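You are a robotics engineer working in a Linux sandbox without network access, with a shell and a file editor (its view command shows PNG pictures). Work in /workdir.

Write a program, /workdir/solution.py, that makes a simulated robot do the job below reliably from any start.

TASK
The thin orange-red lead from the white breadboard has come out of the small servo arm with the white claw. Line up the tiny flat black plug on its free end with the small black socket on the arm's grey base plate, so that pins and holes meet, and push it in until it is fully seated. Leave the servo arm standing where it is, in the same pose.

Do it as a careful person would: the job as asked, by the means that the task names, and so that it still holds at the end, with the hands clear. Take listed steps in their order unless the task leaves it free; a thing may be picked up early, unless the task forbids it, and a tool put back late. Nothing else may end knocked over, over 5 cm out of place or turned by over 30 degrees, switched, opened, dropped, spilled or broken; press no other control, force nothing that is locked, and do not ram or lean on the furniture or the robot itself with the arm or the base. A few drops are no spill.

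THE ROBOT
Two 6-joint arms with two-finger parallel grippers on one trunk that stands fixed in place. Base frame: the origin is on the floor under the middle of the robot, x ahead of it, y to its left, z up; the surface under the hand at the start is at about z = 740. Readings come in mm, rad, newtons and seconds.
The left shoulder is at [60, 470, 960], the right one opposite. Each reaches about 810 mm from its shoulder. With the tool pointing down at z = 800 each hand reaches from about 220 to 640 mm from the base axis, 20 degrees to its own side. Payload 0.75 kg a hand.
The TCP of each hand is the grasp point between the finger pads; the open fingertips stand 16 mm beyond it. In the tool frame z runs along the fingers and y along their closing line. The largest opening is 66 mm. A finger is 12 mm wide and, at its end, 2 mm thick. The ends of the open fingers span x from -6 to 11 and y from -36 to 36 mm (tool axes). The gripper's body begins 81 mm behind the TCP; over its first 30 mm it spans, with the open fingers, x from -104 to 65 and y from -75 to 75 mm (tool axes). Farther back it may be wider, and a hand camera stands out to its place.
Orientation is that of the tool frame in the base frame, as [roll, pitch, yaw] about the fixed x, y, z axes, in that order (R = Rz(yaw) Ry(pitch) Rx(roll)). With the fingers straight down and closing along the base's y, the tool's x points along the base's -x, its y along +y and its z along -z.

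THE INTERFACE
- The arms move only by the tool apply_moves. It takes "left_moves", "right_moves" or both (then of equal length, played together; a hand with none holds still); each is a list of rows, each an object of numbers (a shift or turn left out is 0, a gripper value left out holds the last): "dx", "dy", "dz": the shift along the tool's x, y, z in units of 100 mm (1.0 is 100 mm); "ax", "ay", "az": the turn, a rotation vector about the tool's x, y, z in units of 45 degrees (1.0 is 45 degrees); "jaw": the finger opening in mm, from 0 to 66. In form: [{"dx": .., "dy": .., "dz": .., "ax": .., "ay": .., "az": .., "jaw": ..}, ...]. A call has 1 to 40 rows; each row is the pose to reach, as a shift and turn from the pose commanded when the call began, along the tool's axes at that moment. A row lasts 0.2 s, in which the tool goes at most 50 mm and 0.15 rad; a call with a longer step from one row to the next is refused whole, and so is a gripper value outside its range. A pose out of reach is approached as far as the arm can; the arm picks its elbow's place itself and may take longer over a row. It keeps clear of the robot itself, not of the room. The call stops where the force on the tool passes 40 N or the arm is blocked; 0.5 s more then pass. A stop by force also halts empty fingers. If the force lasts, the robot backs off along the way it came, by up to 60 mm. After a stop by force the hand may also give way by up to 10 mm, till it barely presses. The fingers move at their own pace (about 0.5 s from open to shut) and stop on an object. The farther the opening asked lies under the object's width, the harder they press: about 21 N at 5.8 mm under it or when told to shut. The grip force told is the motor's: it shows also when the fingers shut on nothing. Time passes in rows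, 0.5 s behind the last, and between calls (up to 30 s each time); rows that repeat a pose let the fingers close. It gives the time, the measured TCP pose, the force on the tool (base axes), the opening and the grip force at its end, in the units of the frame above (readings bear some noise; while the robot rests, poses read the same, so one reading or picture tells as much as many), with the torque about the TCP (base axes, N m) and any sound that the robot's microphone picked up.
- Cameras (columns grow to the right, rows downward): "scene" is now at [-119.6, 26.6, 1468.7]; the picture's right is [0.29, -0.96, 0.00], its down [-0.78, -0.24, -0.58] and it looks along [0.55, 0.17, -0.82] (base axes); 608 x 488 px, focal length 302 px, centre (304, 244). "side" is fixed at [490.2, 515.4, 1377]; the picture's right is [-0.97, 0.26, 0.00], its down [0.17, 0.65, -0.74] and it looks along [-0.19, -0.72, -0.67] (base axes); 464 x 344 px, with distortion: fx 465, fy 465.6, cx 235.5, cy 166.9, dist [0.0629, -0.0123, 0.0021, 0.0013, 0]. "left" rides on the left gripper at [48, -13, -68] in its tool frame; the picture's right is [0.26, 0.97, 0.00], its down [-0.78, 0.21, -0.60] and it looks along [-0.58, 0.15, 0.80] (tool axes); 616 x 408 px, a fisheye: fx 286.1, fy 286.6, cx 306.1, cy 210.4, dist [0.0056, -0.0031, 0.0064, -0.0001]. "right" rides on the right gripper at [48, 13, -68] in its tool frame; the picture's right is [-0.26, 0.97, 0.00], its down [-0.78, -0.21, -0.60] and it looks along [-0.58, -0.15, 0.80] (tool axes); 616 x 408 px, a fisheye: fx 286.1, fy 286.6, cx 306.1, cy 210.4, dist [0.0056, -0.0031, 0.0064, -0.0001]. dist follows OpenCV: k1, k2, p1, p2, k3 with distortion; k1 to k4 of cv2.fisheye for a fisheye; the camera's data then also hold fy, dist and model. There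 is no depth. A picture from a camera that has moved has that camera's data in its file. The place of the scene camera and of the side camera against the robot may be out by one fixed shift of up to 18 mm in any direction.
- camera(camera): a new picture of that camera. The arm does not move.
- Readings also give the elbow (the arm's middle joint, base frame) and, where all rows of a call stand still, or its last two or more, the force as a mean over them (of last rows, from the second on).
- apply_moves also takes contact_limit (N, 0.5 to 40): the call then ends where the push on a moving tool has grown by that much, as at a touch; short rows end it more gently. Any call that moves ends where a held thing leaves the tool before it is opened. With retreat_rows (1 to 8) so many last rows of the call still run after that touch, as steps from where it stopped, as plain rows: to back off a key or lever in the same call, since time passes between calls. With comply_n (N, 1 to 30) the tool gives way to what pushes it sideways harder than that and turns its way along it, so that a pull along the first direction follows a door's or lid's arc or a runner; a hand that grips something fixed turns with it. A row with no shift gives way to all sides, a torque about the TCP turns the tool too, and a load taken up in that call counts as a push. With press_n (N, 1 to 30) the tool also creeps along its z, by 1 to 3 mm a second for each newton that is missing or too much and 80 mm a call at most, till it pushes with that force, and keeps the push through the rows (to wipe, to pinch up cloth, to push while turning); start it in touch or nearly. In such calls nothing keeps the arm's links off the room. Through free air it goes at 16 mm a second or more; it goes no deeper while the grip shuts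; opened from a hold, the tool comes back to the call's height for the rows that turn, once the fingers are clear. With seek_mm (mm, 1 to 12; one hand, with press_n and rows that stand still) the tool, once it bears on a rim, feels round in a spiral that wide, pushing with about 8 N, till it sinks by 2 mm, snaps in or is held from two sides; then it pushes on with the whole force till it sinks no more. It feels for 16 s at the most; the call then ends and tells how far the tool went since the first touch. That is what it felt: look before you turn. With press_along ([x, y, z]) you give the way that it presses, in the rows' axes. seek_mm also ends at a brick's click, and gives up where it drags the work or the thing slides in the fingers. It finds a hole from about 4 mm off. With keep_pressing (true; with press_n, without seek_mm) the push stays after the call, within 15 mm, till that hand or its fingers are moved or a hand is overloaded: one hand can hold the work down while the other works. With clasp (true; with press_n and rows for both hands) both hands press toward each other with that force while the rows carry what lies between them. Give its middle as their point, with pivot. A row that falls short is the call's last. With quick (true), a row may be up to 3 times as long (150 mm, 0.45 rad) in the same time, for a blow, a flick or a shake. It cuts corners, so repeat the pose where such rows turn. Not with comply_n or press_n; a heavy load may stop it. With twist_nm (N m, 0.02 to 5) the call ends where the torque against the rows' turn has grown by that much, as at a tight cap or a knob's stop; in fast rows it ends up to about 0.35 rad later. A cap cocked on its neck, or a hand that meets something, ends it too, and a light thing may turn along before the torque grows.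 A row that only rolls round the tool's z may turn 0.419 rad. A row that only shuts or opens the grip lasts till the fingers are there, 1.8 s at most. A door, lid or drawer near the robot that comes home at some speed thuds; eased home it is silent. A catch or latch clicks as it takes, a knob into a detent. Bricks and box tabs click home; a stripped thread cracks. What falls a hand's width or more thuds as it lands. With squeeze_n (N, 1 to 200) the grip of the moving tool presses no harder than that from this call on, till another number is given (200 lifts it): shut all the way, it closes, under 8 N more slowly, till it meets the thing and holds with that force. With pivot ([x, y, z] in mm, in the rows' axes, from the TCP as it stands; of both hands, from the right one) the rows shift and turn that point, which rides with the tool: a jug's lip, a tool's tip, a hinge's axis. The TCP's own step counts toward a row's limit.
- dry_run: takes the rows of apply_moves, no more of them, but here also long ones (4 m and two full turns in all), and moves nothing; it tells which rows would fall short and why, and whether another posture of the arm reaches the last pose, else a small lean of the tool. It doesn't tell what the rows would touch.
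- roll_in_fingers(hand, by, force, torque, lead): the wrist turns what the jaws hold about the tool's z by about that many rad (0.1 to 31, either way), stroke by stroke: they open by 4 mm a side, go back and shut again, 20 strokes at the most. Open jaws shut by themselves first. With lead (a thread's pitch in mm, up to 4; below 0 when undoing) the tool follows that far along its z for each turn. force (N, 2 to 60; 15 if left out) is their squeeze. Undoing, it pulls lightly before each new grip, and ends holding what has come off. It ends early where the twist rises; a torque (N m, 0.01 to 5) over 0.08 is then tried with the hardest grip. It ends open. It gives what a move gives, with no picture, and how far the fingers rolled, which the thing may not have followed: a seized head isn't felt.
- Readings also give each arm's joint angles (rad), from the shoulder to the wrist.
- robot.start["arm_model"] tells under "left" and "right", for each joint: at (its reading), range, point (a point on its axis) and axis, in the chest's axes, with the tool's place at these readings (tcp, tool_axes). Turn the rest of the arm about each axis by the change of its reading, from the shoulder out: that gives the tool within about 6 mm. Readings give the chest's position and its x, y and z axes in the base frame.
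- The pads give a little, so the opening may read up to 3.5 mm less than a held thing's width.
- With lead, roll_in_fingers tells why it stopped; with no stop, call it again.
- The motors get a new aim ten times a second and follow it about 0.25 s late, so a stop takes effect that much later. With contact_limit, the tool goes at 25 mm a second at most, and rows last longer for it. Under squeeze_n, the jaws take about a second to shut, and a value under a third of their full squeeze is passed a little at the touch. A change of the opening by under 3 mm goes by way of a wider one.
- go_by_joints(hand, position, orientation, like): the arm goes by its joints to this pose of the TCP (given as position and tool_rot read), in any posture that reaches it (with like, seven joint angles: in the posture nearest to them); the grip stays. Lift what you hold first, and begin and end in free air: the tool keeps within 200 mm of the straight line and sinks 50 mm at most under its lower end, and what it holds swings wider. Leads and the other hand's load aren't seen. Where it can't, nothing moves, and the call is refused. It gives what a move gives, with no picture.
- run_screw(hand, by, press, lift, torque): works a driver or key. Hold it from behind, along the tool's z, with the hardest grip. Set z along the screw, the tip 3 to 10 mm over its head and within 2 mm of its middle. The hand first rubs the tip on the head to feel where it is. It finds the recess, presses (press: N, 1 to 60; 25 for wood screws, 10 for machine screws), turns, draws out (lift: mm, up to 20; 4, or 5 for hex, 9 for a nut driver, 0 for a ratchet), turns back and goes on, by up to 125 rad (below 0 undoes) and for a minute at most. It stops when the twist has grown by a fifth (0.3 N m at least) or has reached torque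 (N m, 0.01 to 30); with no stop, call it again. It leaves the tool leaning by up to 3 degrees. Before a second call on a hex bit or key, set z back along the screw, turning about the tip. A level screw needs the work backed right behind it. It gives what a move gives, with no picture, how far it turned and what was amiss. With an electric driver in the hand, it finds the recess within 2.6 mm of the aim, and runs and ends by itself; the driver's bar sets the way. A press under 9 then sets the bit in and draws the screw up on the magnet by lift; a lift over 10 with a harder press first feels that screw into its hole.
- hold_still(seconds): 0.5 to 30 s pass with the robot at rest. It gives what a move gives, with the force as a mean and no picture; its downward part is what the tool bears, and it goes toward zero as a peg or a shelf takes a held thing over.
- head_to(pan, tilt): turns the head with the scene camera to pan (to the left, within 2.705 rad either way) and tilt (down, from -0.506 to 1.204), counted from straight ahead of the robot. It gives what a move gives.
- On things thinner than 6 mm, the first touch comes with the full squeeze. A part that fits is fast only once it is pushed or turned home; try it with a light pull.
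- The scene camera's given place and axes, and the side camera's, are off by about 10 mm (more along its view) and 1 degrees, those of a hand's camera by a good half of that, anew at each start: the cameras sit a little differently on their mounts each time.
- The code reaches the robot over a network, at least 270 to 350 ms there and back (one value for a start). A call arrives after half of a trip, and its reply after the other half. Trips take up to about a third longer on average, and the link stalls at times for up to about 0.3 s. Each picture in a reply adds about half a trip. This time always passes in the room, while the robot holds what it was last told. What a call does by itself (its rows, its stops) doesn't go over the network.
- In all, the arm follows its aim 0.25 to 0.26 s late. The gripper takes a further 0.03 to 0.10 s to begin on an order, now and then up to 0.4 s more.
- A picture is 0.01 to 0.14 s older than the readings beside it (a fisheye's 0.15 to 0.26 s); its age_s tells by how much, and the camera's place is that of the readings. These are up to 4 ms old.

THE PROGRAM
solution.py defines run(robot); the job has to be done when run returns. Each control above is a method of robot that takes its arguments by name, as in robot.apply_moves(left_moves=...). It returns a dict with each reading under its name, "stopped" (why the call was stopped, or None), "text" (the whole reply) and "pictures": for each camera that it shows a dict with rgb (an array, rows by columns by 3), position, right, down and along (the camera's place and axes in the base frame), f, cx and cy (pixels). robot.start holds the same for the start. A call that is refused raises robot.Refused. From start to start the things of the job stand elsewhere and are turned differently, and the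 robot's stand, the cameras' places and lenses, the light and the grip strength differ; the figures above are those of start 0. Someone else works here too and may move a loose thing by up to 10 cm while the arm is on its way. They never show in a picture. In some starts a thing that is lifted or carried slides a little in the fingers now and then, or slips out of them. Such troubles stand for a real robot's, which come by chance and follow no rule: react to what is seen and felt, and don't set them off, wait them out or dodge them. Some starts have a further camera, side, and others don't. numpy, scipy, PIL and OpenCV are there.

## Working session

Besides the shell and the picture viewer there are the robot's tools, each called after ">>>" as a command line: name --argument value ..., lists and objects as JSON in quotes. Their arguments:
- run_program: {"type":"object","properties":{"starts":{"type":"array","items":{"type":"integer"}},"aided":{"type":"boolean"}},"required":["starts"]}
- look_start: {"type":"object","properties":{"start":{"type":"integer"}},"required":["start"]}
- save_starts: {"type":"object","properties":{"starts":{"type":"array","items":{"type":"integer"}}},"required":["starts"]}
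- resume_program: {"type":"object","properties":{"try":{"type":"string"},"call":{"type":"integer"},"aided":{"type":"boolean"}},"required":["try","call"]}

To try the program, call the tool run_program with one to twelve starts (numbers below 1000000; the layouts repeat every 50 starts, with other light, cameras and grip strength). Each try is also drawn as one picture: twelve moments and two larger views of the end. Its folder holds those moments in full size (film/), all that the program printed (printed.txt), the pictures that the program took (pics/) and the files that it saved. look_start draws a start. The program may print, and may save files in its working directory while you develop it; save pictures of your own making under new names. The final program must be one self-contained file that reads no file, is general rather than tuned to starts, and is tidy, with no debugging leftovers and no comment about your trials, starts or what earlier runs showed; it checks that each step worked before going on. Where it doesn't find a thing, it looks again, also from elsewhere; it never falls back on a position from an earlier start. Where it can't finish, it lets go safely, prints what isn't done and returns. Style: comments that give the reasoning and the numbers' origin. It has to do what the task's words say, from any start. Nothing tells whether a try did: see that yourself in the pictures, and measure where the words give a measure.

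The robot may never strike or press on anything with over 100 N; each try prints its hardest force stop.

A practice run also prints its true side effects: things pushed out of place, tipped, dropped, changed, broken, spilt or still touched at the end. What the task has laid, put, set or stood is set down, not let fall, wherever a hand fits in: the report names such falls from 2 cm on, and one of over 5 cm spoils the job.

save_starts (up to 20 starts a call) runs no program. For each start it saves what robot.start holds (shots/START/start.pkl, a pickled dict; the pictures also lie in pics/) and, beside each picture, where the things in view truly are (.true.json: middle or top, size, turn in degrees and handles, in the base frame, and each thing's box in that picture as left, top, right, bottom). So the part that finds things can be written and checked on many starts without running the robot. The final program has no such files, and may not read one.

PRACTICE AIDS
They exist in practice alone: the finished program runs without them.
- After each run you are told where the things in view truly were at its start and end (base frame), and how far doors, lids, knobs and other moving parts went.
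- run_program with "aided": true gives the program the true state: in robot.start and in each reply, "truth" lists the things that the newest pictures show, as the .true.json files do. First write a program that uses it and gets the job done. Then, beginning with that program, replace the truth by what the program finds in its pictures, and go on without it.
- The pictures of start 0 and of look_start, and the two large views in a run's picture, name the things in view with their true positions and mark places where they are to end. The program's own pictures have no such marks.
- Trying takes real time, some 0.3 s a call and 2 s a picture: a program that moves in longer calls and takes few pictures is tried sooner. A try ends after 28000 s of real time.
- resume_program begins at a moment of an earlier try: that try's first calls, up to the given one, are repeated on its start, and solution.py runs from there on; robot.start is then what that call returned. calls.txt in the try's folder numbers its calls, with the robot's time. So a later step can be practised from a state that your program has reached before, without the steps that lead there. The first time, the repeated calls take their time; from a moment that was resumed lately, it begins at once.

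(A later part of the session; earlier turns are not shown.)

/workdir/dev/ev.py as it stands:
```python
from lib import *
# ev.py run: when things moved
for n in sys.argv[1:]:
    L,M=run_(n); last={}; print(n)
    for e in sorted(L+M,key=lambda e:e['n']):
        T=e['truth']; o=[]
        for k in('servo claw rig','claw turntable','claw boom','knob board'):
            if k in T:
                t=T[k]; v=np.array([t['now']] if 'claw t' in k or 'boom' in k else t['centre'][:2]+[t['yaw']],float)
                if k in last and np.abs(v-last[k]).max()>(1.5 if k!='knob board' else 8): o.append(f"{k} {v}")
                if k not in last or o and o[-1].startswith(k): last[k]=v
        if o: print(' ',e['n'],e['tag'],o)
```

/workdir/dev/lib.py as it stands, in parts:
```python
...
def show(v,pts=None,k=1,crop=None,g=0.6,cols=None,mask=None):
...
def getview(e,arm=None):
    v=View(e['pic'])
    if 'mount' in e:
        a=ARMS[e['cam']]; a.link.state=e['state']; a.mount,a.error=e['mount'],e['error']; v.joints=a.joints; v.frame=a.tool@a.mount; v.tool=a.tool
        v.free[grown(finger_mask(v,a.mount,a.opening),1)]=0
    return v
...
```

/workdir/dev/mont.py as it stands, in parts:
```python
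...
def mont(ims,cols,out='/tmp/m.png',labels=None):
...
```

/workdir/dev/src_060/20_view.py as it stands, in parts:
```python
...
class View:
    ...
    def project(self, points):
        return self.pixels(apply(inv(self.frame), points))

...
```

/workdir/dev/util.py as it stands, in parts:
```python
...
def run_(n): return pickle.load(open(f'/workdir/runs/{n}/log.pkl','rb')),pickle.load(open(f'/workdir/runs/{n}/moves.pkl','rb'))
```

>>> run_program --starts '[403,412,442,444,445,447,449,416]' --aided true

```text
start 403: the program ran to its end; ended at 306 s after 130 calls; force stops 0; side effects: none; picture: runs/061_start403/film.png
truly, at the start (base frame, mm): servo lead rig plug middle [422.0, -70.0, 746.0], turned 41.0 degrees; servo claw rig middle [468.0, -194.0, 765.0], turned 42.0 degrees; claw turntable middle [470.0, -197.0, 815.0], turned to -0.0 degrees (shut -75.0, open 75.0); claw boom middle [509.0, -170.0, 826.0], turned to -0.0 degrees (shut -25.0, open 50.0); claw thumb middle [559.0, -87.0, 828.0], turned to 17.5 degrees (shut 0.0, open 35.0); claw wrist middle [547.0, -132.0, 815.0], turned to 0.0 degrees (shut -75.0, open 75.0); servo lead middle [543.0, 103.0, 766.0]; pan knob middle [524.0, 219.0, 769.0], turned to 0.0 degrees (shut -150.0, open 150.0); claw finger middle [585.0, -117.0, 828.0], turned to 17.5 degrees (shut 0.0, open 35.0); roll knob middle [544.0, 194.0, 769.0], turned to -0.0 degrees (shut -150.0, open 150.0); tilt knob middle [563.0, 169.0, 769.0], turned to -50.0 degrees (shut -150.0, open 150.0); claw knob middle [583.0, 144.0, 769.0], turned to 0.0 degrees (shut -150.0, open 150.0); knob board middle [572.0, 187.0, 760.0], turned -52.0 degrees
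truly, at the end (base frame, mm): servo lead rig plug middle [415.0, -213.0, 762.0], turned 35.0 degrees; servo claw rig middle [468.0, -194.0, 765.0], turned 42.0 degrees; claw turntable middle [470.0, -197.0, 815.0], turned to 0.0 degrees (shut -75.0, open 75.0); pan knob middle [490.0, 208.0, 769.0], turned to -0.0 degrees (shut -150.0, open 150.0); stripboard middle [525.0, -695.0, 748.0], turned -84.0 degrees; claw boom middle [509.0, -170.0, 826.0], turned to -0.1 degrees (shut -25.0, open 50.0); crocodile clip middle [575.0, 221.0, 801.0], turned -161.0 degrees; pan wire middle [582.0, 222.0, 795.0]; roll knob middle [499.0, 178.0, 769.0], turned to -0.0 degrees (shut -150.0, open 150.0); claw wire middle [584.0, 199.0, 799.0]; test cube middle [700.0, -435.0, 748.0], turned -78.0 degrees; pliers middle [607.0, -716.0, 748.0], turned -94.0 degrees; weight disc middle [648.0, 263.0, 768.0], turned -102.0 degrees; fibreboard base plate middle [682.0, 351.0, 742.0], turned -113.0 degrees; tilt knob middle [509.0, 148.0, 769.0], turned to -50.0 degrees (shut -150.0, open 150.0); claw wrist middle [547.0, -132.0, 815.0], turned to 0.0 degrees (shut -75.0, open 75.0)
truly, parts that move: claw turntable turns from -75 (shut) to 75 (open) degrees: -0 at the start, -0 to -0 on the way, 0 at the end; claw boom turns from -25 (shut) to 50 (open) degrees: -0 at the start, -0.1 to -0 on the way, -0.1 at the end; claw thumb turns from 0 (shut) to 35 (open) degrees: 17.5 at the start, 17.5 to 17.5 on the way, 17.5 at the end; claw wrist turns from -75 (shut) to 75 (open) degrees: 0 at the start, 0 to 0 on the way, 0 at the end; pan knob turns from -150 (shut) to 150 (open) degrees: 0 at the start, 0 to 0 on the way, -0 at the end; claw finger turns from 0 (shut) to 35 (open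) degrees: 17.5 at the start, 17.5 to 17.5 on the way, 17.5 at the end; roll knob turns from -150 (shut) to 150 (open) degrees: -0 at the start, -0 to -0 on the way, -0 at the end; tilt knob turns from -150 (shut) to 150 (open) degrees: -50 at the start, -50 to -50 on the way, -50 at the end
stored s.pkl 32
[42] [416.  -70.5 747. ] yaw 40 tilt 2 46 grip 5.9 right w12 lean 10 open 20
   wound 1.00 est 521
aim [0. 0. 0.] 1.0
lead 1.0 1.0
dragged 5.55 right [-106.3  115.7] 0.0
[79] [306.5  41.5 745.8] yaw 5 tilt 1 46 grip 2.6 right w3 lean 48 open 11
   wound 0.00 est 521
socket [-0.4  0.2  0.1] [ 0.2 -0.2  0.3] 0.51
  [110] ['heard: snap']
ins 0 0 0 [ 0.8  0.3  0.6  0.1 -0.2  0.1] 2.2
The lead is some 61 mm too short, so it will have drawn the breadboard along.
END 130 306.0 TRUE [415.0, -213.0, 762.0] inrig [-52.1  21.3  22. ] yaw 35.0 tilt 0

start 412: the program ran to its end; ended at 321 s after 130 calls; force stops 0; side effects: none; picture: runs/061_start412/film.png
truly, at the start (base frame, mm): servo lead rig plug middle [411.0, 97.0, 746.0], turned -97.0 degrees; servo claw rig middle [369.0, -105.0, 765.0], turned 75.0 degrees; claw thumb middle [386.0, 34.0, 828.0], turned to 17.5 degrees (shut 0.0, open 35.0); claw finger middle [424.0, 24.0, 828.0], turned to 17.5 degrees (shut 0.0, open 35.0); claw wrist middle [401.0, -10.0, 815.0], turned to 0.0 degrees (shut -75.0, open 75.0); claw turntable middle [372.0, -106.0, 815.0], turned to -0.0 degrees (shut -75.0, open 75.0); claw boom middle [390.0, -63.0, 826.0], turned to -0.0 degrees (shut -25.0, open 50.0); pan knob middle [474.0, 269.0, 769.0], turned to 0.0 degrees (shut -150.0, open 150.0); roll knob middle [494.0, 244.0, 769.0], turned to -0.0 degrees (shut -150.0, open 150.0); tilt knob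 middle [513.0, 219.0, 769.0], turned to -50.0 degrees (shut -150.0, open 150.0); knob board middle [522.0, 237.0, 760.0], turned -52.0 degrees; crocodile clip middle [550.0, 312.0, 800.0], turned -142.0 degrees; claw wire middle [566.0, 294.0, 798.0]; roll wire middle [553.0, 316.0, 793.0]; pan wire middle [555.0, 315.0, 794.0]; crocodile clip middle [609.0, 238.0, 793.0], turned -142.0 degrees
truly, at the end (base frame, mm): servo lead rig plug middle [335.0, -150.0, 762.0], turned 75.0 degrees; servo claw rig middle [369.0, -105.0, 765.0], turned 75.0 degrees; crocodile clip middle [545.0, 287.0, 800.0], turned -158.0 degrees; stripboard middle [475.0, -645.0, 748.0], turned -84.0 degrees; weight disc middle [598.0, 313.0, 768.0], turned -102.0 degrees; pliers middle [557.0, -666.0, 748.0], turned -94.0 degrees; fibreboard base plate middle [632.0, 400.0, 742.0], turned -113.0 degrees; knob board middle [499.0, 222.0, 760.0], turned -66.0 degrees; breadboard middle [628.0, 273.0, 806.0], turned -158.0 degrees; test cube middle [650.0, -385.0, 748.0], turned -78.0 degrees; crocodile clip middle [580.0, 200.0, 792.0], turned -158.0 degrees; screw dish middle [680.0, -460.0, 753.0], turned -90.0 degrees; claw turntable middle [372.0, -106.0, 815.0], turned to 0.0 degrees (shut -75.0, open 75.0); claw boom middle [390.0, -63.0, 826.0], turned to -0.1 degrees (shut -25.0, open 50.0)
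truly, parts that move: claw thumb turns from 0 (shut) to 35 (open) degrees: 17.5 at the start, 17.5 to 17.5 on the way, 17.5 at the end; claw finger turns from 0 (shut) to 35 (open) degrees: 17.5 at the start, 17.5 to 17.5 on the way, 17.5 at the end; claw wrist turns from -75 (shut) to 75 (open) degrees: 0 at the start, 0 to 0 on the way, 0 at the end; claw turntable turns from -75 (shut) to 75 (open) degrees: -0 at the start, -0 to -0 on the way, 0 at the end; claw boom turns from -25 (shut) to 50 (open) degrees: -0 at the start, -0.1 to -0 on the way, -0.1 at the end; pan knob turns from -150 (shut) to 150 (open) degrees: 0 at the start, 0 to 0 on the way, 0 at the end; roll knob turns from -150 (shut) to 150 (open) degrees: -0 at the start, -0 to -0 on the way, -0 at the end; tilt knob turns from -150 (shut) to 150 (open) degrees: -50 at the start, -50 to -50 on the way, -50 at the end
stored s.pkl 31
[41] [410.2  99.9 746.5] yaw -97 tilt 2 46 grip 14.3 left w3 lean 39 open 27
   wound 1.00 est 542
aim [0. 0. 0.] 0.99
lead 0.8 1.0
dragged 5.65 left [-159.9    0.4] -50.0
[77] [264.3 118.9 746.3] yaw -125 tilt 4 24 grip 2.9 right w3 lean 34 open 17
   wound 0.00 est 542
  [110] ['heard: snap']
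ins 0 0 0 [-0.2  0.2  0.6 -0.1  0.2  0.1] 2.0
The lead is some 82 mm too short, so it will have drawn the breadboard along.
END 130 320.8 TRUE [335.0, -150.0, 762.0] inrig [-52.3  21.2  22. ] yaw 75.0 tilt 0

start 442: the program ran to its end; ended at 1282 s after 555 calls; force stops 0; side effects: none; picture: runs/061_start442/film.png
truly, at the start (base frame, mm): servo lead rig plug middle [503.0, 117.0, 746.0], turned 17.0 degrees; servo claw rig middle [468.0, -119.0, 765.0], turned 151.0 degrees; claw thumb middle [337.0, -70.0, 828.0], turned to 17.5 degrees (shut 0.0, open 35.0); claw finger middle [356.0, -35.0, 828.0], turned to 17.5 degrees (shut 0.0, open 35.0); claw wrist middle [383.0, -66.0, 815.0], turned to 0.0 degrees (shut -75.0, open 75.0); claw boom middle [432.0, -89.0, 826.0], turned to -0.0 degrees (shut -25.0, open 50.0); claw turntable middle [470.0, -116.0, 815.0], turned to -0.0 degrees (shut -75.0, open 75.0); knob board middle [572.0, 287.0, 760.0], turned -52.0 degrees; servo lead middle [625.0, 202.0, 757.0]; crocodile clip middle [600.0, 362.0, 800.0], turned -142.0 degrees; claw wire middle [616.0, 344.0, 798.0]; crocodile clip middle [659.0, 288.0, 793.0], turned -142.0 degrees; roll wire middle [603.0, 366.0, 793.0]; pan wire middle [605.0, 365.0, 794.0]; tilt wire middle [649.0, 330.0, 801.0]
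truly, at the end (base frame, mm): servo lead rig plug middle [255.0, 150.0, 744.0], turned -87.0 degrees; servo claw rig middle [468.0, -119.0, 765.0], turned 151.0 degrees; stripboard middle [525.0, -595.0, 748.0], turned -84.0 degrees; knob board middle [485.0, 253.0, 762.0], turned -93.0 degrees; crocodile clip middle [562.0, 289.0, 776.0], turned 178.0 degrees; pliers middle [607.0, -616.0, 748.0], turned -94.0 degrees; weight disc middle [649.0, 363.0, 768.0], turned -102.0 degrees; fibreboard base plate middle [682.0, 451.0, 742.0], turned -113.0 degrees; crocodile clip middle [557.0, 195.0, 769.0], turned 178.0 degrees; claw turntable middle [470.0, -116.0, 815.0], turned to -0.0 degrees (shut -75.0, open 75.0); servo lead middle [427.0, 157.0, 752.0]; claw boom middle [432.0, -89.0, 826.0], turned to -0.0 degrees (shut -25.0, open 50.0); breadboard middle [632.0, 241.0, 765.0], turned 178.0 degrees; test cube middle [700.0, -335.0, 748.0], turned -78.0 degrees; screw dish middle [730.0, -410.0, 753.0], turned -90.0 degrees; claw thumb middle [337.0, -70.0, 828.0], turned to 17.5 degrees (shut 0.0, open 35.0)
truly, parts that move: claw thumb turns from 0 (shut) to 35 (open) degrees: 17.5 at the start, 17.5 to 17.5 on the way, 17.5 at the end; claw finger turns from 0 (shut) to 35 (open) degrees: 17.5 at the start, 17.5 to 17.5 on the way, 17.5 at the end; claw wrist turns from -75 (shut) to 75 (open) degrees: 0 at the start, 0 to 0 on the way, 0 at the end; claw boom turns from -25 (shut) to 50 (open) degrees: -0 at the start, -0 to -0 on the way, -0 at the end; claw turntable turns from -75 (shut) to 75 (open) degrees: -0 at the start, -0 to -0 on the way, -0 at the end; tilt knob turns from -150 (shut) to 150 (open) degrees: -50 at the start, -50 to -50 on the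 way, -50 at the end; claw knob turns from -150 (shut) to 150 (open) degrees: 0 at the start, 0 to 0 on the way, 0 at the end; roll knob turns from -150 (shut) to 150 (open) degrees: -0 at the start, -0 to -0 on the way, 0 at the end
6.4 114.9 745.1] yaw 17 tilt 4 46 grip none
aim [0. 1. 0.] 1.04
lead 1.6 1.0
dragged 8.4 left [-135.2  -51.6] 50.0
[77] [380.  125.3 745.7] yaw 37 tilt 8 46 grip 6.8 right w12 lean 33 open 40
   wound 0.05 est 554
[94] the fingers are 0.0 mm apart, not on the plug as planned @sight_held<new<pick<attempt
[117] [414.3 146.4 746. ] yaw 3 tilt 5 46 grip 13.8 right w3 lean -15 open 21
   wound 0.87 est 554
aim [0. 0. 0.] 1.0
lead 1.0 1.0
dragged 7.58 left [ -59.7 -116.2] 50.0
[156] [361.7  73.7 745.8] yaw -1 tilt 48 44 grip none
aim [0. 0. 0.] 0.99
lead 1.0 1.0
dragged 5.86 left [-13.1 -49.1] 25.0
[193] [364.8  56.3 743.7] yaw -0 tilt 64 41 grip none
aim [0. 0. 0.] 0.99
lead 1.2 1.0
dragged 10.59 left [-140.9   10. ] -50.0
[231] [265.8  99.6 741.6] yaw -60 tilt 81 46 grip none
aim [0. 0. 0.] 0.99
lead 0.4 1.0
dragged 12.56 left [-47.6  30. ] -0.0
[269] close views show no plug near [221. 124. 743.] @inspect<new<find_plug<attempt
[281] close views show no plug near [363.  57. 746.] @inspect<new<find_plug<attempt
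[293] close views show no plug near [268. 103. 746.] @inspect<new<find_plug<attempt
[305] close views show no plug near [243. 136. 746.] @inspect<new<find_plug<attempt
[316] [240.9 141.6 746.7] yaw -52 tilt 88 46 grip none
aim [-1. -4. -0.] 0.9
lead 1.8 1.0
dragged 16.61 left [25.1 65.4] -50.0
[353] [277.2 196.8 741.3] yaw -103 tilt 87 46 grip 25.0 right w3 lean -6 open 19
   wound 1.00 est 554
aim [-1. -1. -0.] 0.99
lead 0.8 1.0
dragged 14.78 left [ 41.4 -26.3] -25.0
[389] [315.1 163.9 740.9] yaw -124 tilt 89 46 grip none
aim [0. 0. 0.] 0.99
lead 1.2 0.53
dragged 17.09 left [-43.6 -25.5] 25.0
[425] [275.5 147.5 741.9] yaw -103 tilt 86 46 grip 9.3 right w12 lean -28 open 20
   wound 0.00 est 554
[442] the fingers are 0.0 mm apart, not on the plug as planned @sight_held<new<pick<attempt
[462] [261.7 144.3 741.3] yaw -93 tilt 84 46 grip 12.2 right w3 lean -5 open 19
   wound 0.79 est 554
[467] the plug is not where it was seen @pick<attempt<run<run
[484] [262.4 144.3 741.3] yaw -93 tilt 84 46 grip 12.3 right w3 lean -5 open 27
   wound 0.79 est 554
[501] the fingers are 0.8 mm apart, not on the plug as planned @sight_held<new<pick<attempt
[525] [264.9 151.7 742.6] yaw -100 tilt 71 46 grip 2.9 right w3 lean 7 open 21
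   wound 0.00 est 554
[542] the fingers are 0.0 mm apart, not on the plug as planned @sight_held<new<pick<attempt
Not done: the plug is not in its socket.
END 555 1282.3 TRUE [255.0, 150.0, 744.0] inrig [ 316.7 -132.     4. ] yaw -87.0 tilt 68

start 444: the program ran to its end; ended at 186 s after 93 calls; force stops 0; side effects: none; picture: runs/061_start444/film.png
truly, at the start (base frame, mm): servo lead rig plug middle [361.0, 1.0, 746.0], turned 147.0 degrees; servo claw rig middle [369.0, -160.0, 765.0], turned 10.0 degrees; claw turntable middle [370.0, -164.0, 815.0], turned to -0.0 degrees (shut -75.0, open 75.0); claw boom middle [416.0, -162.0, 826.0], turned to -0.0 degrees (shut -25.0, open 50.0); claw wrist middle [469.0, -149.0, 815.0], turned to 0.0 degrees (shut -75.0, open 75.0); claw finger middle [509.0, -156.0, 828.0], turned to 17.5 degrees (shut 0.0, open 35.0); claw thumb middle [502.0, -118.0, 828.0], turned to 17.5 degrees (shut 0.0, open 35.0); pan knob middle [524.0, 219.0, 769.0], turned to 0.0 degrees (shut -150.0, open 150.0); servo lead middle [567.0, 108.0, 764.0]; knob board middle [572.0, 187.0, 760.0], turned -52.0 degrees; crocodile clip middle [600.0, 262.0, 800.0], turned -142.0 degrees
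truly, at the end (base frame, mm): servo lead rig plug middle [314.0, -148.0, 762.0], turned 9.0 degrees; servo claw rig middle [369.0, -160.0, 765.0], turned 10.0 degrees; claw boom middle [416.0, -162.0, 826.0], turned to -0.1 degrees (shut -25.0, open 50.0); claw turntable middle [370.0, -164.0, 815.0], turned to 0.0 degrees (shut -75.0, open 75.0); stripboard middle [525.0, -695.0, 748.0], turned -84.0 degrees; crocodile clip middle [582.0, 217.0, 802.0], turned -165.0 degrees; pan wire middle [588.0, 218.0, 794.0]; claw finger middle [509.0, -156.0, 828.0], turned to 17.5 degrees (shut 0.0, open 35.0); claw wrist middle [469.0, -149.0, 815.0], turned to 0.0 degrees (shut -75.0, open 75.0); weight disc middle [648.0, 263.0, 768.0], turned -102.0 degrees; fibreboard base plate middle [682.0, 351.0, 742.0], turned -113.0 degrees; pliers middle [607.0, -716.0, 748.0], turned -94.0 degrees; knob board middle [526.0, 161.0, 760.0], turned -76.0 degrees; test cube middle [700.0, -435.0, 748.0], turned -78.0 degrees; claw thumb middle [502.0, -118.0, 828.0], turned to 17.5 degrees (shut 0.0, open 35.0); breadboard middle [664.0, 192.0, 803.0], turned -165.0 degrees
truly, parts that move: claw turntable turns from -75 (shut) to 75 (open) degrees: -0 at the start, -0 to -0 on the way, 0 at the end; claw boom turns from -25 (shut) to 50 (open) degrees: -0 at the start, -0.1 to -0 on the way, -0.1 at the end; claw wrist turns from -75 (shut) to 75 (open) degrees: 0 at the start, 0 to 0 on the way, 0 at the end; claw finger turns from 0 (shut) to 35 (open) degrees: 17.5 at the start, 17.5 to 17.5 on the way, 17.5 at the end; claw thumb turns from 0 (shut) to 35 (open) degrees: 17.5 at the start, 17.5 to 17.5 on the way, 17.5 at the end; pan knob turns from -150 (shut) to 150 (open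) degrees: 0 at the start, 0 to 0 on the way, -0 at the end; roll knob turns from -150 (shut) to 150 (open) degrees: -0 at the start, -0 to -0 on the way, -0 at the end; claw knob turns from -150 (shut) to 150 (open) degrees: 0 at the start, 0 to 0 on the way, 0 at the end
stored s.pkl 30
[40] [358.9   5.9 746.2] yaw 149 tilt 1 46 grip 2.3 right w3 lean -24 open 14
   wound 0.00 est 545
  [73] ['heard: snap']
ins 0 -0.7 0 [-0.3 -0.4 -0.1 -0.1  0.1  0.1] 1.9
The lead is some 85 mm too short, so it will have drawn the breadboard along.
END 93 185.5 TRUE [314.0, -148.0, 762.0] inrig [-52.1  21.4  22. ] yaw 9.0 tilt 0

start 445: the program ran to its end; ended at 1313 s after 500 calls; force stops 0; side effects: none; picture: runs/061_start445/film.png
truly, at the start (base frame, mm): servo lead rig plug middle [334.0, -60.0, 746.0], turned -163.0 degrees; servo claw rig middle [467.0, -159.0, 765.0], turned 130.0 degrees; claw turntable middle [470.0, -157.0, 815.0], turned to -0.0 degrees (shut -75.0, open 75.0); claw boom middle [444.0, -117.0, 826.0], turned to -0.0 degrees (shut -25.0, open 50.0); claw finger middle [393.0, -40.0, 828.0], turned to 17.5 degrees (shut 0.0, open 35.0); claw thumb middle [363.0, -65.0, 828.0], turned to 17.5 degrees (shut 0.0, open 35.0); claw wrist middle [408.0, -78.0, 815.0], turned to 0.0 degrees (shut -75.0, open 75.0); servo lead middle [538.0, 95.0, 766.0]; pan knob middle [524.0, 219.0, 769.0], turned to 0.0 degrees (shut -150.0, open 150.0); roll knob middle [544.0, 194.0, 769.0], turned to 0.0 degrees (shut -150.0, open 150.0); knob board middle [572.0, 187.0, 760.0], turned -52.0 degrees; crocodile clip middle [600.0, 262.0, 800.0], turned -142.0 degrees; claw wire middle [616.0, 244.0, 798.0]; roll wire middle [603.0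, 266.0, 793.0]; pan wire middle [605.0, 265.0, 794.0]; crocodile clip middle [659.0, 188.0, 793.0], turned -142.0 degrees
truly, at the end (base frame, mm): servo lead rig plug middle [228.0, 9.0, 746.0], turned -152.0 degrees; servo claw rig middle [467.0, -159.0, 765.0], turned 130.0 degrees; crocodile clip middle [571.0, 248.0, 800.0], turned -160.0 degrees; stripboard middle [525.0, -695.0, 748.0], turned -84.0 degrees; roll wire middle [575.0, 250.0, 793.0]; claw turntable middle [470.0, -157.0, 815.0], turned to -0.0 degrees (shut -75.0, open 75.0); pan wire middle [576.0, 248.0, 794.0]; roll knob middle [498.0, 197.0, 769.0], turned to -0.0 degrees (shut -150.0, open 150.0); claw wire middle [582.0, 226.0, 798.0]; claw boom middle [444.0, -117.0, 826.0], turned to -0.0 degrees (shut -25.0, open 50.0); test cube middle [700.0, -435.0, 748.0], turned -78.0 degrees; pliers middle [607.0, -716.0, 748.0], turned -94.0 degrees; tilt knob middle [510.0, 168.0, 769.0], turned to -50.0 degrees (shut -150.0, open 150.0); knob board middle [524.0, 183.0, 760.0], turned -68.0 degrees; timer chip middle [630.0, 225.0, 804.0], turned -160.0 degrees; tilt wire middle [608.0, 202.0, 802.0]
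truly, parts that move: claw turntable turns from -75 (shut) to 75 (open) degrees: -0 at the start, -0 to -0 on the way, -0 at the end; claw boom turns from -25 (shut) to 50 (open) degrees: -0 at the start, -0 to -0 on the way, -0 at the end; claw finger turns from 0 (shut) to 35 (open) degrees: 17.5 at the start, 17.5 to 17.5 on the way, 17.5 at the end; claw thumb turns from 0 (shut) to 35 (open) degrees: 17.5 at the start, 17.5 to 17.5 on the way, 17.5 at the end; claw wrist turns from -75 (shut) to 75 (open) degrees: 0 at the start, 0 to 0 on the way, 0 at the end; pan knob turns from -150 (shut) to 150 (open) degrees: 0 at the start, 0 to 0 on the way, -0 at the end; roll knob turns from -150 (shut) to 150 (open) degrees: 0 at the start, 0 to 0 on the way, -0 at the end; claw knob turns from -150 (shut) to 150 (open) degrees: 0 at the start, 0 to 0 on the way, 0 at the end
plug near [504. 230. 746.] @inspect<new<find_plug<attempt
[147] the right hand cannot get a view of [517. 225. 754.] @view_of<inspect<new<find_plug
[160] close views show no plug near [580. 106. 746.] @inspect<new<find_plug<attempt
[177] close views show no plug near [539. 135. 746.] @inspect<new<find_plug<attempt
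[188] close views show no plug near [658. 436. 746.] @inspect<new<find_plug<attempt
[205] close views show no plug near [498. 226. 746.] @inspect<new<find_plug<attempt
[216] close views show no plug near [520. 127. 746.] @inspect<new<find_plug<attempt
[233] close views show no plug near [545. 146. 746.] @inspect<new<find_plug<attempt
[249] close views show no plug near [572. 142. 746.] @inspect<new<find_plug<attempt
[250] the right hand cannot get a view of [ 472. -163.  748.] @view_of<inspect<new<find_plug
aim [-3. -9.  0.] 0.19
[261] the lead is not where it was seen @aim_at_lead<drag<new<attempt
[279] close views show no plug near [ 461. -192.  755.] @inspect<new<find_plug<attempt
aim [-1. -7.  0.] 0.29
[290] the lead is not where it was seen @aim_at_lead<drag<new<attempt
[308] close views show no plug near [ 459. -186.  763.] @inspect<new<find_plug<attempt
[314] no lead runs toward [ 459. -186.  763.] @find_lead<find_plug<attempt<run
[331] close views show no plug near [536. 165. 746.] @inspect<new<find_plug<attempt
[343] close views show no plug near [515. 198. 746.] @inspect<new<find_plug<attempt
[356] close views show no plug near [511. 201. 746.] @inspect<new<find_plug<attempt
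[369] close views show no plug near [579.  96. 746.] @inspect<new<find_plug<attempt
[387] close views show no plug near [568. 146. 746.] @inspect<new<find_plug<attempt
[398] close views show no plug near [526. 116. 734.] @inspect<new<find_plug<attempt
[415] close views show no plug near [540. 135. 746.] @inspect<new<find_plug<attempt
[427] close views show no plug near [535. 164. 746.] @inspect<new<find_plug<attempt
[444] close views show no plug near [536. 181. 746.] @inspect<new<find_plug<attempt
[462] close views show no plug near [494. 231. 746.] @inspect<new<find_plug<attempt
[479] close views show no plug near [484. 221. 746.] @inspect<new<find_plug<attempt
[479] the right hand cannot get a view of [ 472. -163.  748.] @view_of<inspect<new<find_plug
aim [0. 0. 0.] 0.36
[490] the lead is not where it was seen @aim_at_lead<drag<new<attempt
Not done: the plug is not in its socket.
END 500 1313.3 TRUE [228.0, 9.0, 746.0] inrig [282.3  75.1   6. ] yaw -152.0 tilt 7

start 447: the program ran to its end; ended at 180 s after 91 calls; force stops 0; side effects: none; picture: runs/061_start447/film.png
truly, at the start (base frame, mm): servo lead rig plug middle [402.0, 142.0, 746.0], turned 112.0 degrees; servo claw rig middle [429.0, -24.0, 765.0], turned 53.0 degrees; claw turntable middle [432.0, -26.0, 815.0], turned to -0.0 degrees (shut -75.0, open 75.0); claw boom middle [465.0, 7.0, 826.0], turned to -0.0 degrees (shut -25.0, open 50.0); claw wrist middle [495.0, 52.0, 815.0], turned to 0.0 degrees (shut -75.0, open 75.0); claw thumb middle [498.0, 98.0, 828.0], turned to 17.5 degrees (shut 0.0, open 35.0); claw finger middle [529.0, 74.0, 828.0], turned to 17.5 degrees (shut 0.0, open 35.0); crocodile clip middle [650.0, 362.0, 800.0], turned -142.0 degrees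; servo lead middle [607.0, 220.0, 766.0]; knob board middle [622.0, 287.0, 760.0], turned -52.0 degrees; roll wire middle [653.0, 366.0, 793.0]; pan wire middle [655.0, 365.0, 794.0]; claw wire middle [666.0, 344.0, 798.0]; tilt wire middle [699.0, 330.0, 801.0]; crocodile clip middle [708.0, 288.0, 793.0], turned -142.0 degrees; weight disc middle [698.0, 363.0, 768.0], turned -102.0 degrees
truly, at the end (base frame, mm): servo lead rig plug middle [381.0, -52.0, 762.0], turned 53.0 degrees; servo claw rig middle [429.0, -24.0, 765.0], turned 52.0 degrees; stripboard middle [575.0, -595.0, 748.0], turned -84.0 degrees; knob board middle [581.0, 266.0, 760.0], turned -72.0 degrees; pliers middle [657.0, -615.0, 748.0], turned -94.0 degrees; weight disc middle [698.0, 363.0, 768.0], turned -102.0 degrees; claw thumb middle [498.0, 98.0, 828.0], turned to 17.5 degrees (shut 0.0, open 35.0); breadboard middle [715.0, 306.0, 805.0], turned -162.0 degrees; fibreboard base plate middle [732.0, 451.0, 742.0], turned -113.0 degrees
truly, parts that move: claw turntable turns from -75 (shut) to 75 (open) degrees: -0 at the start, -0 to -0 on the way, -0 at the end; claw boom turns from -25 (shut) to 50 (open) degrees: -0 at the start, -0.1 to -0 on the way, -0.1 at the end; claw wrist turns from -75 (shut) to 75 (open) degrees: 0 at the start, 0 to 0 on the way, 0 at the end; claw thumb turns from 0 (shut) to 35 (open) degrees: 17.5 at the start, 17.5 to 17.5 on the way, 17.5 at the end; claw finger turns from 0 (shut) to 35 (open) degrees: 17.5 at the start, 17.5 to 17.5 on the way, 17.5 at the end; claw knob turns from -150 (shut) to 150 (open) degrees: 0 at the start, 0 to 0 on the way, 0 at the end; pan knob turns from -150 (shut) to 150 (open) degrees: 0 at the start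, 0 to 0 on the way, 0 at the end; roll knob turns from -150 (shut) to 150 (open) degrees: -0 at the start, -0 to -0 on the way, -0 at the end
stored s.pkl 30
[40] [408.5 140.3 746.3] yaw 112 tilt 1 44 grip 1.1 left w3 lean -28 open 11
   wound 0.00 est 529
  [70] ['heard: snap']
ins 0 0 0 [-0.3 -0.3  0.6 -0.  -0.1  0.1] 2.3
The lead is some 69 mm too short, so it will have drawn the breadboard along.
END 91 180.2 TRUE [381.0, -52.0, 762.0] inrig [-51.6  20.6  22. ] yaw 53.0 tilt 0

start 449: the program ran to its end; ended at 294 s after 129 calls; force stops 0; side effects: none; picture: runs/061_start449/film.png
truly, at the start (base frame, mm): servo lead rig plug middle [558.0, 10.0, 746.0], turned -16.0 degrees; servo claw rig middle [447.0, -125.0, 765.0], turned 48.0 degrees; claw turntable middle [450.0, -127.0, 815.0], turned to -0.0 degrees (shut -75.0, open 75.0); claw boom middle [485.0, -96.0, 826.0], turned to -0.0 degrees (shut -25.0, open 50.0); claw wrist middle [518.0, -54.0, 815.0], turned to 0.0 degrees (shut -75.0, open 75.0); claw thumb middle [524.0, -8.0, 828.0], turned to 17.5 degrees (shut 0.0, open 35.0); claw finger middle [554.0, -35.0, 828.0], turned to 17.5 degrees (shut 0.0, open 35.0); pan knob middle [574.0, 219.0, 769.0], turned to 0.0 degrees (shut -150.0, open 150.0); roll knob middle [594.0, 194.0, 769.0], turned to -0.0 degrees (shut -150.0, open 150.0); tilt knob middle [613.0, 169.0, 769.0], turned to -50.0 degrees (shut -150.0, open 150.0)
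truly, at the end (base frame, mm): servo lead rig plug middle [397.0, -150.0, 762.0], turned 42.0 degrees; servo claw rig middle [447.0, -125.0, 765.0], turned 48.0 degrees; stripboard middle [575.0, -695.0, 748.0], turned -84.0 degrees; pan knob middle [549.0, 215.0, 769.0], turned to -0.0 degrees (shut -150.0, open 150.0); claw turntable middle [450.0, -127.0, 815.0], turned to -0.4 degrees (shut -75.0, open 75.0); crocodile clip middle [632.0, 240.0, 800.0], turned -155.0 degrees; pan wire middle [638.0, 242.0, 794.0]; roll knob middle [563.0, 186.0, 769.0], turned to -0.0 degrees (shut -150.0, open 150.0); claw wire middle [644.0, 219.0, 798.0]; claw boom middle [485.0, -97.0, 826.0], turned to -0.1 degrees (shut -25.0, open 50.0); pliers middle [657.0, -716.0, 748.0], turned -94.0 degrees; tilt knob middle [577.0, 157.0, 769.0], turned to -50.0 degrees (shut -150.0, open 150.0); knob board middle [589.0, 173.0, 760.0], turned -64.0 degrees
truly, parts that move: claw turntable turns from -75 (shut) to 75 (open) degrees: -0 at the start, -0.4 to -0 on the way, -0.4 at the end; claw boom turns from -25 (shut) to 50 (open) degrees: -0 at the start, -0.1 to -0 on the way, -0.1 at the end; claw wrist turns from -75 (shut) to 75 (open) degrees: 0 at the start, 0 to 0 on the way, 0 at the end; claw thumb turns from 0 (shut) to 35 (open) degrees: 17.5 at the start, 17.5 to 17.5 on the way, 17.5 at the end; claw finger turns from 0 (shut) to 35 (open) degrees: 17.5 at the start, 17.5 to 17.5 on the way, 17.5 at the end; pan knob turns from -150 (shut) to 150 (open) degrees: 0 at the start, 0 to 0 on the way, -0 at the end; roll knob turns from -150 (shut) to 150 (open) degrees: -0 at the start, -0 to -0 on the way, -0 at the end; tilt knob turns from -150 (shut) to 150 (open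) degrees: -50 at the start, -50 to -50 on the way, -50 at the end
stored s.pkl 31
[41] [561.3   8.7 745.2] yaw -16 tilt 4 46 grip 11.4 left w3 lean 43 open 17
   wound 1.00 est 519
aim [-0. -1.  0.] 0.98
lead 0.7 1.0
dragged 5.09 left [-104.2   63.8] 0.0
[77] [447.6  69.7 745.6] yaw -35 tilt 4 46 grip 3.6 right w3 lean 33 open 11
   wound 0.00 est 519
  [109] ['heard: snap']
ins 0 -0.7 0 [ 0.8 -0.4  0.4 -0.  -0.1 -0.1] 2.2
The lead is some 59 mm too short, so it will have drawn the breadboard along.
END 129 294.0 TRUE [397.0, -150.0, 762.0] inrig [-52.   20.4  22. ] yaw 42.0 tilt 0

start 416: the program ran to its end; ended at 211 s after 94 calls; force stops 0; side effects: none; picture: runs/061_start416/film.png
truly, at the start (base frame, mm): servo lead rig plug middle [416.0, 111.0, 746.0], turned -100.0 degrees; servo claw rig middle [386.0, -99.0, 765.0], turned 29.0 degrees; claw thumb middle [497.0, -14.0, 828.0], turned to 17.5 degrees (shut 0.0, open 35.0); pan knob middle [524.0, 219.0, 769.0], turned to 0.0 degrees (shut -150.0, open 150.0); claw turntable middle [388.0, -102.0, 815.0], turned to -0.0 degrees (shut -75.0, open 75.0); roll knob middle [544.0, 194.0, 769.0], turned to -0.0 degrees (shut -150.0, open 150.0); claw boom middle [431.0, -84.0, 826.0], turned to -0.0 degrees (shut -25.0, open 50.0); claw wrist middle [476.0, -55.0, 815.0], turned to 0.0 degrees (shut -75.0, open 75.0); tilt knob middle [563.0, 169.0, 769.0], turned to -50.0 degrees (shut -150.0, open 150.0); claw finger middle [516.0, -48.0, 828.0], turned to 17.5 degrees (shut 0.0, open 35.0); claw knob middle [583.0, 144.0, 769.0], turned to 0.0 degrees (shut -150.0, open 150.0); knob board middle [572.0, 187.0, 760.0], turned -52.0 degrees; crocodile clip middle [600.0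, 262.0, 800.0], turned -142.0 degrees; claw wire middle [616.0, 244.0, 798.0]; roll wire middle [603.0, 266.0, 793.0]; pan wire middle [605.0, 265.0, 794.0]
truly, at the end (base frame, mm): servo lead rig plug middle [330.0, -106.0, 762.0], turned 22.0 degrees; servo claw rig middle [386.0, -99.0, 765.0], turned 29.0 degrees; crocodile clip middle [581.0, 244.0, 800.0], turned -155.0 degrees; pan wire middle [587.0, 246.0, 794.0]; stripboard middle [525.0, -695.0, 748.0], turned -84.0 degrees; claw wire middle [593.0, 223.0, 798.0]; roll knob middle [512.0, 188.0, 769.0], turned to -0.0 degrees (shut -150.0, open 150.0); claw turntable middle [388.0, -102.0, 815.0], turned to 0.0 degrees (shut -75.0, open 75.0); test cube middle [700.0, -435.0, 748.0], turned -78.0 degrees; weight disc middle [649.0, 263.0, 768.0], turned -102.0 degrees; tilt wire middle [622.0, 202.0, 801.0]; pliers middle [607.0, -716.0, 748.0], turned -94.0 degrees; tilt knob middle [526.0, 160.0, 769.0], turned to -50.0 degrees (shut -150.0, open 150.0); fibreboard base plate middle [682.0, 350.0, 742.0], turned -113.0 degrees; knob board middle [539.0, 176.0, 760.0], turned -64.0 degrees; claw boom middle [431.0, -84.0, 826.0], turned to -0.1 degrees (shut -25.0, open 50.0)
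truly, parts that move: claw thumb turns from 0 (shut) to 35 (open) degrees: 17.5 at the start, 17.5 to 17.5 on the way, 17.5 at the end; pan knob turns from -150 (shut) to 150 (open) degrees: 0 at the start, 0 to 0 on the way, 0 at the end; claw turntable turns from -75 (shut) to 75 (open) degrees: -0 at the start, -0 to -0 on the way, 0 at the end; roll knob turns from -150 (shut) to 150 (open) degrees: -0 at the start, -0 to -0 on the way, -0 at the end; claw boom turns from -25 (shut) to 50 (open) degrees: -0 at the start, -0.1 to -0 on the way, -0.1 at the end; claw wrist turns from -75 (shut) to 75 (open) degrees: 0 at the start, 0 to 0 on the way, 0 at the end; tilt knob turns from -150 (shut) to 150 (open) degrees: -50 at the start, -50 to -50 on the way, -50 at the end; claw finger turns from 0 (shut) to 35 (open) degrees: 17.5 at the start, 17.5 to 17.5 on the way, 17.5 at the end
stored s.pkl 30
[40] [417.  106.  745.1] yaw -100 tilt 1 46 grip 4.1 right w3 lean 47 open 17
   wound 0.00 est 482
socket [0.7 1.6 1.3] [ 0.2 -0.3  0.1] 0.49
  [74] ['heard: snap']
ins 0 -1 0 [ 0.1  0.4 -1.4 -0.   0.  -0. ] 2.2
END 94 210.7 TRUE [330.0, -106.0, 762.0] inrig [-52.4  21.   22. ] yaw 22.0 tilt 0
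```

```bash
cd /workdir/dev; head -24 ../runs/061_start445/printed.txt; sed -n 140,250p src/70_survey.py; sed -n 1,75p src/40_plug.py; cat strip.py
```

```text
stored s.pkl 32
[43] [339.4 -62.4 745.2] yaw -164 tilt 4 46 grip none
aim [0. 0. 0.] 1.04
lead 0.0 0.64
dragged 5.11 left [-123.3   80.6] -25.0
[82] close views show no plug near [218.  17. 751.] @inspect<new<find_plug<attempt
[100] close views show no plug near [340. -62. 746.] @inspect<new<find_plug<attempt
[113] close views show no plug near [545. 146. 746.] @inspect<new<find_plug<attempt
[130] close views show no plug near [517. 198. 746.] @inspect<new<find_plug<attempt
[142] close views show no plug near [504. 230. 746.] @inspect<new<find_plug<attempt
[147] the right hand cannot get a view of [517. 225. 754.] @view_of<inspect<new<find_plug
[160] close views show no plug near [580. 106. 746.] @inspect<new<find_plug<attempt
[177] close views show no plug near [539. 135. 746.] @inspect<new<find_plug<attempt
[188] close views show no plug near [658. 436. 746.] @inspect<new<find_plug<attempt
[205] close views show no plug near [498. 226. 746.] @inspect<new<find_plug<attempt
[216] close views show no plug near [520. 127. 746.] @inspect<new<find_plug<attempt
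[233] close views show no plug near [545. 146. 746.] @inspect<new<find_plug<attempt
[249] close views show no plug near [572. 142. 746.] @inspect<new<find_plug<attempt
[250] the right hand cannot get a view of [ 472. -163.  748.] @view_of<inspect<new<find_plug
aim [-3. -9.  0.] 0.19
[261] the lead is not where it was seen @aim_at_lead<drag<new<attempt
[279] close views show no plug near [ 461. -192.  755.] @inspect<new<find_plug<attempt
aim [-1. -7.  0.] 0.29
[290] the lead is not where it was seen @aim_at_lead<drag<new<attempt
            return least_squares(residuals, start, x_scale="jac")

        self.sightings.append([arm, joints, in_tool, weight, 0])
        fit = solve(self.places) if len(self.places) else None
        if fit is None or fit.cost > self.misfit + 40:
            # No error of the arms explains this sighting: the servo arm stands somewhere new.
            rig = arm.true_pose(joints) @ in_tool @ pose(-RIG_MIDDLE)
            fit = solve([*self.places, [*rig[:2, 3], np.arctan2(rig[1, 0], rig[0, 0])]])
        self.arms[0].error, self.arms[1].error = fit.x[:18].reshape(2, 9)
        self.places, self.misfit = fit.x[18:].reshape(-1, 3), fit.cost
        self.rig = on_bench(self.places[-1])

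    def could_be_plug(self, points):
        return ((beyond_reach(points) == 0) & (box_distance(apply(inv(self.rig), points), np.vstack([RIG, TOWER])) > 3)
                & (length(apply(inv(self.controller), points)[..., :2]) > 140))

    def likely_places(self):
        """Where on the bench the recent views suggest the plug, the likeliest first."""
        points, weights = np.zeros((0, 3)), np.zeros(0)
        for arm, view in self.recent:
            view.frame = arm.true_pose(view.joints) @ arm.mount
            pixels, sure = plug_spots(view)
            found = view.on_level(pixels, TABLE + 6)
            keep = self.could_be_plug(found) & ~sample(grown(view.silhouette(self.rig, np.vstack([RIG, TOWER])), 3), pixels, order=0)
            points, weights = np.vstack([points, found[keep]]), np.r_[weights, sure[keep]]
        places = []
        while len(points):
            close = length(points[:, None] - points) < 20
            best = np.argmax(close @ weights + 0.1 * weights)
            if close[best] @ weights > 0.5:
                places.append(points[best])
            points, weights = points[~close[best]], weights[~close[best]]
        return places

    def find_plug(self, expected):
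        """The plug's pose and its lead; the lead alone where it runs into hiding at the servo arm."""
        ruled_out = []
        for place in itertools.chain([] if expected is None else [expected], self.search(), [self.rig[:3, 3]]):
            if (tries := sum(length(place - old) < 25 for old in ruled_out)) < 3:
                with reported():
                    return self.inspect(self.take_turn(place, farther=tries == 1), place)
                if self.off_plate(place) < 40:
                    with reported():
                        return None, self.find_lead(place)
                ruled_out.append(place)
        raise Failed("the plug is nowhere to be seen")

    def find_lead(self, end):
        """The lead, from where it is lost to sight near end."""
        target = self.rig[:3, 3] + 110 * unit((self.controller - self.rig)[:3, 3])
        arm, views = self.take_turn(target), []
        for _ in range(3):
            views.append(self.view_of(arm, (target + end) / 2, (230, 270, 310), views))
        for view in views:
            view.free[grown(view.silhouette(self.rig, TOWER), 3)] = 0
            view.orange = cv2.dilate(view.orange, np.ones((3, 3)))  # from so far the lead is 2 px wide
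        points = np.vstack([view.on_level(np.argwhere(view.orange.T > 0.6), TABLE + z) for view in views for z in range(0, 30, 2)])
        points = points[(length(points - end) < 180) & (self.off_plate(points) > 15)]
        support = sum(sample(cv2.GaussianBlur(view.orange, (0, 0), 1.5), view.project(points)) for view in views)
        leads = [lead_through(views, point) for point in points[np.argsort(-support)[:300:30]]]
        leads = [lead[::way] for lead in leads for way in (1, -1) if len(lead) > 16]
        lead = min(leads, key=lambda lead: length(lead[0] - end) - 0.5 * len(lead), default=None)
        if lead is None or self.off_plate(lead[0]) > 50:
            raise Failed(f"no lead runs toward {np.round(end)}")
        return lead

    def search(self):
        """Looks over the bench, part by part, and yields the places that may hold the plug."""
        here, there = self.rig[:3, 3], self.controller[:3, 3]
        across = np.cross(unit(there - here), [0, 0, 100])
        for share, side in ((0.35, -0.7), (0.3, 0.5), (0, -1), (0, 1), (0.6, -1.5), (-0.3, 0), (0.6, 1.2)):
            target = here + share * (there - here) + side * across
            target[0] = np.clip(target[0], 320, 600)
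            arm, views = self.take_turn(target), []
            for _ in range(2):
                views.append(self.view_of(arm, target, (280, 320, 360), views))
            self.recent += [(arm, view) for view in views]
            places, self.recent = self.likely_places(), []
            yield from places[:2]

    def take_turn(self, point, farther=False):
        arm = self.by_distance(point)[int(farther)]
        self.park(self.other(arm))
        return arm

    def inspect(self, arm, near):
        """The plug's pose and its lead, from three close views that agree."""
        views = []
        for _ in range(6):
            views.append(self.view_of(arm, near + [0, 0, 8], (150, 180, 215), views[-3:], small=True))
            self.recent.append((arm, views[-1]))
            places = [p for p in plug_places(views[-3:]) if self.could_be_plug(p) and length(p - near) < 130]
            places.sort(key=lambda place: length(place - near) > 25)
            if len(views) < 3:
                continue
            if not places and len(views) > 3:
                break
            for place in places[:2]:
                trial = [copy.copy(view) for view in views[-3:]]
                plug, share = fit_plug(trial, place)
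                lead, _ = trace_lead(trial, plug)
                if share > 0.6 and is_lead_end(trial, plug, lead):
                    aimed, near = length(place - near) < 40, place
                    if aimed and share > 1.0 - 0.04 * len(views):
                        return plug, lead
                    break
        raise Failed(f"close views show no plug near {np.round(near)}")


# ---------------------------------------------------------------- the plug and its lead
# A block of 3 x 12 x 12 mm. Its axes: z toward the lead, x out of the flat face that
# bears a band of gold contacts near the foot.

PLUG = np.array([[-1.5, -6.0, -6.0], [1.5, 6.0, 6.0]])
PLUG_SKIN = box_skin(PLUG, 2.0)
LEAD_HEIGHT = 45.0  # the lead arches about 30 mm high from a standing plug
LEAD_STEP = 4.0


def sphere(count):
    """Evenly spread unit vectors."""
    z, round_ = np.linspace(-1, 1, count), 2.39996 * np.arange(count)
    return np.c_[np.sqrt(1 - z * z) * np.cos(round_), np.sqrt(1 - z * z) * np.sin(round_), z]


def plug_outline(view):
    covered = grown(view.orange > 0.5, 2)

    def outline(in_camera):
        points, tangents = box_outline(PLUG, inv(in_camera)[:3, 3], 0.8)
        pixels, normals = outline_pixels(view, in_camera, points, tangents)
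        keep = view.sees(pixels) & view.sees(pixels + 2.5 * normals) & ~sample(covered, pixels, order=0)
        return points[keep], tangents[keep]
    return outline


def plug_spots(view):
    """Middles of lone black spots of the plug's size, and how surely a lead runs up to each."""
    black = (view.black > 0.5).astype(np.uint8)
    joined = cv2.morphologyEx(black, cv2.MORPH_OPEN, np.ones((2, 2)))
    joined = cv2.morphologyEx(joined, cv2.MORPH_CLOSE, np.ones((7, 7)))  # the lead may cross it
    _, labels, stats, middles = cv2.connectedComponentsWithStats(joined * view.free)
    scale = length(view.on_level(middles, TABLE) - view.frame[:3, 3]) / view.focal[0]
    area, span = stats[:, 4] * scale ** 2, stats[:, 2:4].max(axis=1) * scale
    spots = np.flatnonzero((area > 20) & (area < 500) & (span > 7) & (span < 36) & (scale < 4))
    wire, weights = view.orange * ~grown(black, 1), []
    for k in spots:
        (x, y), r = middles[k].astype(int), int(25 / scale[k])
        patch = np.s_[max(y - r, 0):y + r + 1, max(x - r, 0):x + r + 1]
        lead = wire[patch].sum() * scale[k] ** 2
        clutter = black[patch][~grown(labels[patch] == k, 2)].sum() * scale[k] ** 2
        weights.append((0.3 + 0.7 * min(lead / 20, 1)) / (1 + clutter / 100))
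    return middles[spots], np.array(weights)


def plug_places(views):
    """Points that look like the plug in two views or more, the likeliest first."""
    spots = [(k, view.frame[:3, 3], view.frame[:3, :3] @ ray)
             for k, view in enumerate(views) for ray in view.rays(plug_spots(view)[0])]
    found = []
    for (i, a, u), (j, b, v) in itertools.combinations(spots, 2):
        if i == j or u @ v > 0.985:
            continue
        s, t = np.linalg.lstsq(np.c_[u, -v], b - a, rcond=None)[0]
        point = (a + s * u + b + t * v) / 2
        if min(s, t) > 60 and length(a + s * u - point) < 3 and point[2] > TABLE - 8:
            votes = np.zeros(len(views))
            for k, eye, ray in spots:
                votes[k] = max(votes[k], 1 - length(np.cross(point - eye, ray)) / 10)
            found.append((votes.sum(), point))
    places = []
    for _, point in sorted(found, key=lambda entry: -entry[0]):
        if all(length(point - place) > 15 for place in places):
            places.append(point)
    return places


def fit_plug(views, near):
    """The plug's pose from close views, and the share of its outline that fits.

    The last view counts as exact; the others' frames are shifted to agree with it.
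    """
from lib import *
# strip.py run:n0-n1 ... : hand pictures round the fingertips, and the plug's true course
ims=[]
for a in sys.argv[1:]:
    name,r=a.split(':'); n0,n1=map(int,r.split('-')); L,M=run_(name)
    for e in L:
        if e['cam']!='scene' and n0<=e['n']<=n1 and e['tag']!='view_of':
            v=getview(e); p=e['truth']['servo lead rig plug']; c=v.pixels(apply(inv(e['mount']),FINGERTIP)).astype(int)
            im=show(v,k=1.25,crop=(c[0]-100,c[1]-100,c[0]+100,c[1]+70),g=0.7); cv2.putText(im,f"{name[-3:]} {e['n']} {e['tag']} y{p['yaw']:.0f} t{p['tilt']}",(2,12),0,0.45,(255,0,0),1); ims.append(im)
    last=None
    for m in M:
        if n0<=m['n']<=n1:
            p=m['truth']['servo lead rig plug']; s=f"w{m['w']:.0f} {np.array(p['centre'],int).tolist()} {p['yaw']:.0f} {p['tilt']}"
            if s!=last: print(m['n'],m['tag'][0],s,end='; ')
            last=s
    print()
if ims: mont(ims,5,'/tmp/a.png')
```

```bash
cd /workdir/dev; cat > t_l45.py <<'E'
from lib import *
L,M=run_('061_start445'); ims=[]
for e in L:
    if 66<=e['n']<=82:
        v=getview(e); im=show(v,k=0.75,pts=v.project(np.array([e['truth']['servo lead rig plug']['centre']]))+[0,14],g=0.9); cv2.putText(im,f"{e['n']} {e['cam']} {e['tag']}",(2,12),0,0.5,(255,0,0),1); ims.append(im[:306,:456])
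        print(e['n'],e['truth']['servo lead rig plug']['centre'],e['truth']['knob board']['centre'])
mont(ims,3,'/tmp/a.png')
E
python3 t_l45.py; python3 ev.py 061_start445 061_start442; head -5 ../runs/061_start442/printed.txt
```

```text
73 [228.0, 9.0, 746.0] [524.0, 183.0, 760.0]
76 [228.0, 9.0, 746.0] [524.0, 183.0, 760.0]
78 [228.0, 9.0, 746.0] [524.0, 183.0, 760.0]
80 [228.0, 9.0, 746.0] [524.0, 183.0, 760.0]
82 [228.0, 9.0, 746.0] [524.0, 183.0, 760.0]
061_start445
  58 follow ['knob board [524. 183. -68.]']
061_start442
  132 follow ['knob board [529. 268. -69.]']
  207 follow ['knob board [485. 253. -93.]']
stored s.pkl 29
[39] [506.4 114.9 745.1] yaw 17 tilt 4 46 grip none
aim [0. 1. 0.] 1.04
lead 1.6 1.0
dragged 8.4 left [-135.2  -51.6] 50.0
```

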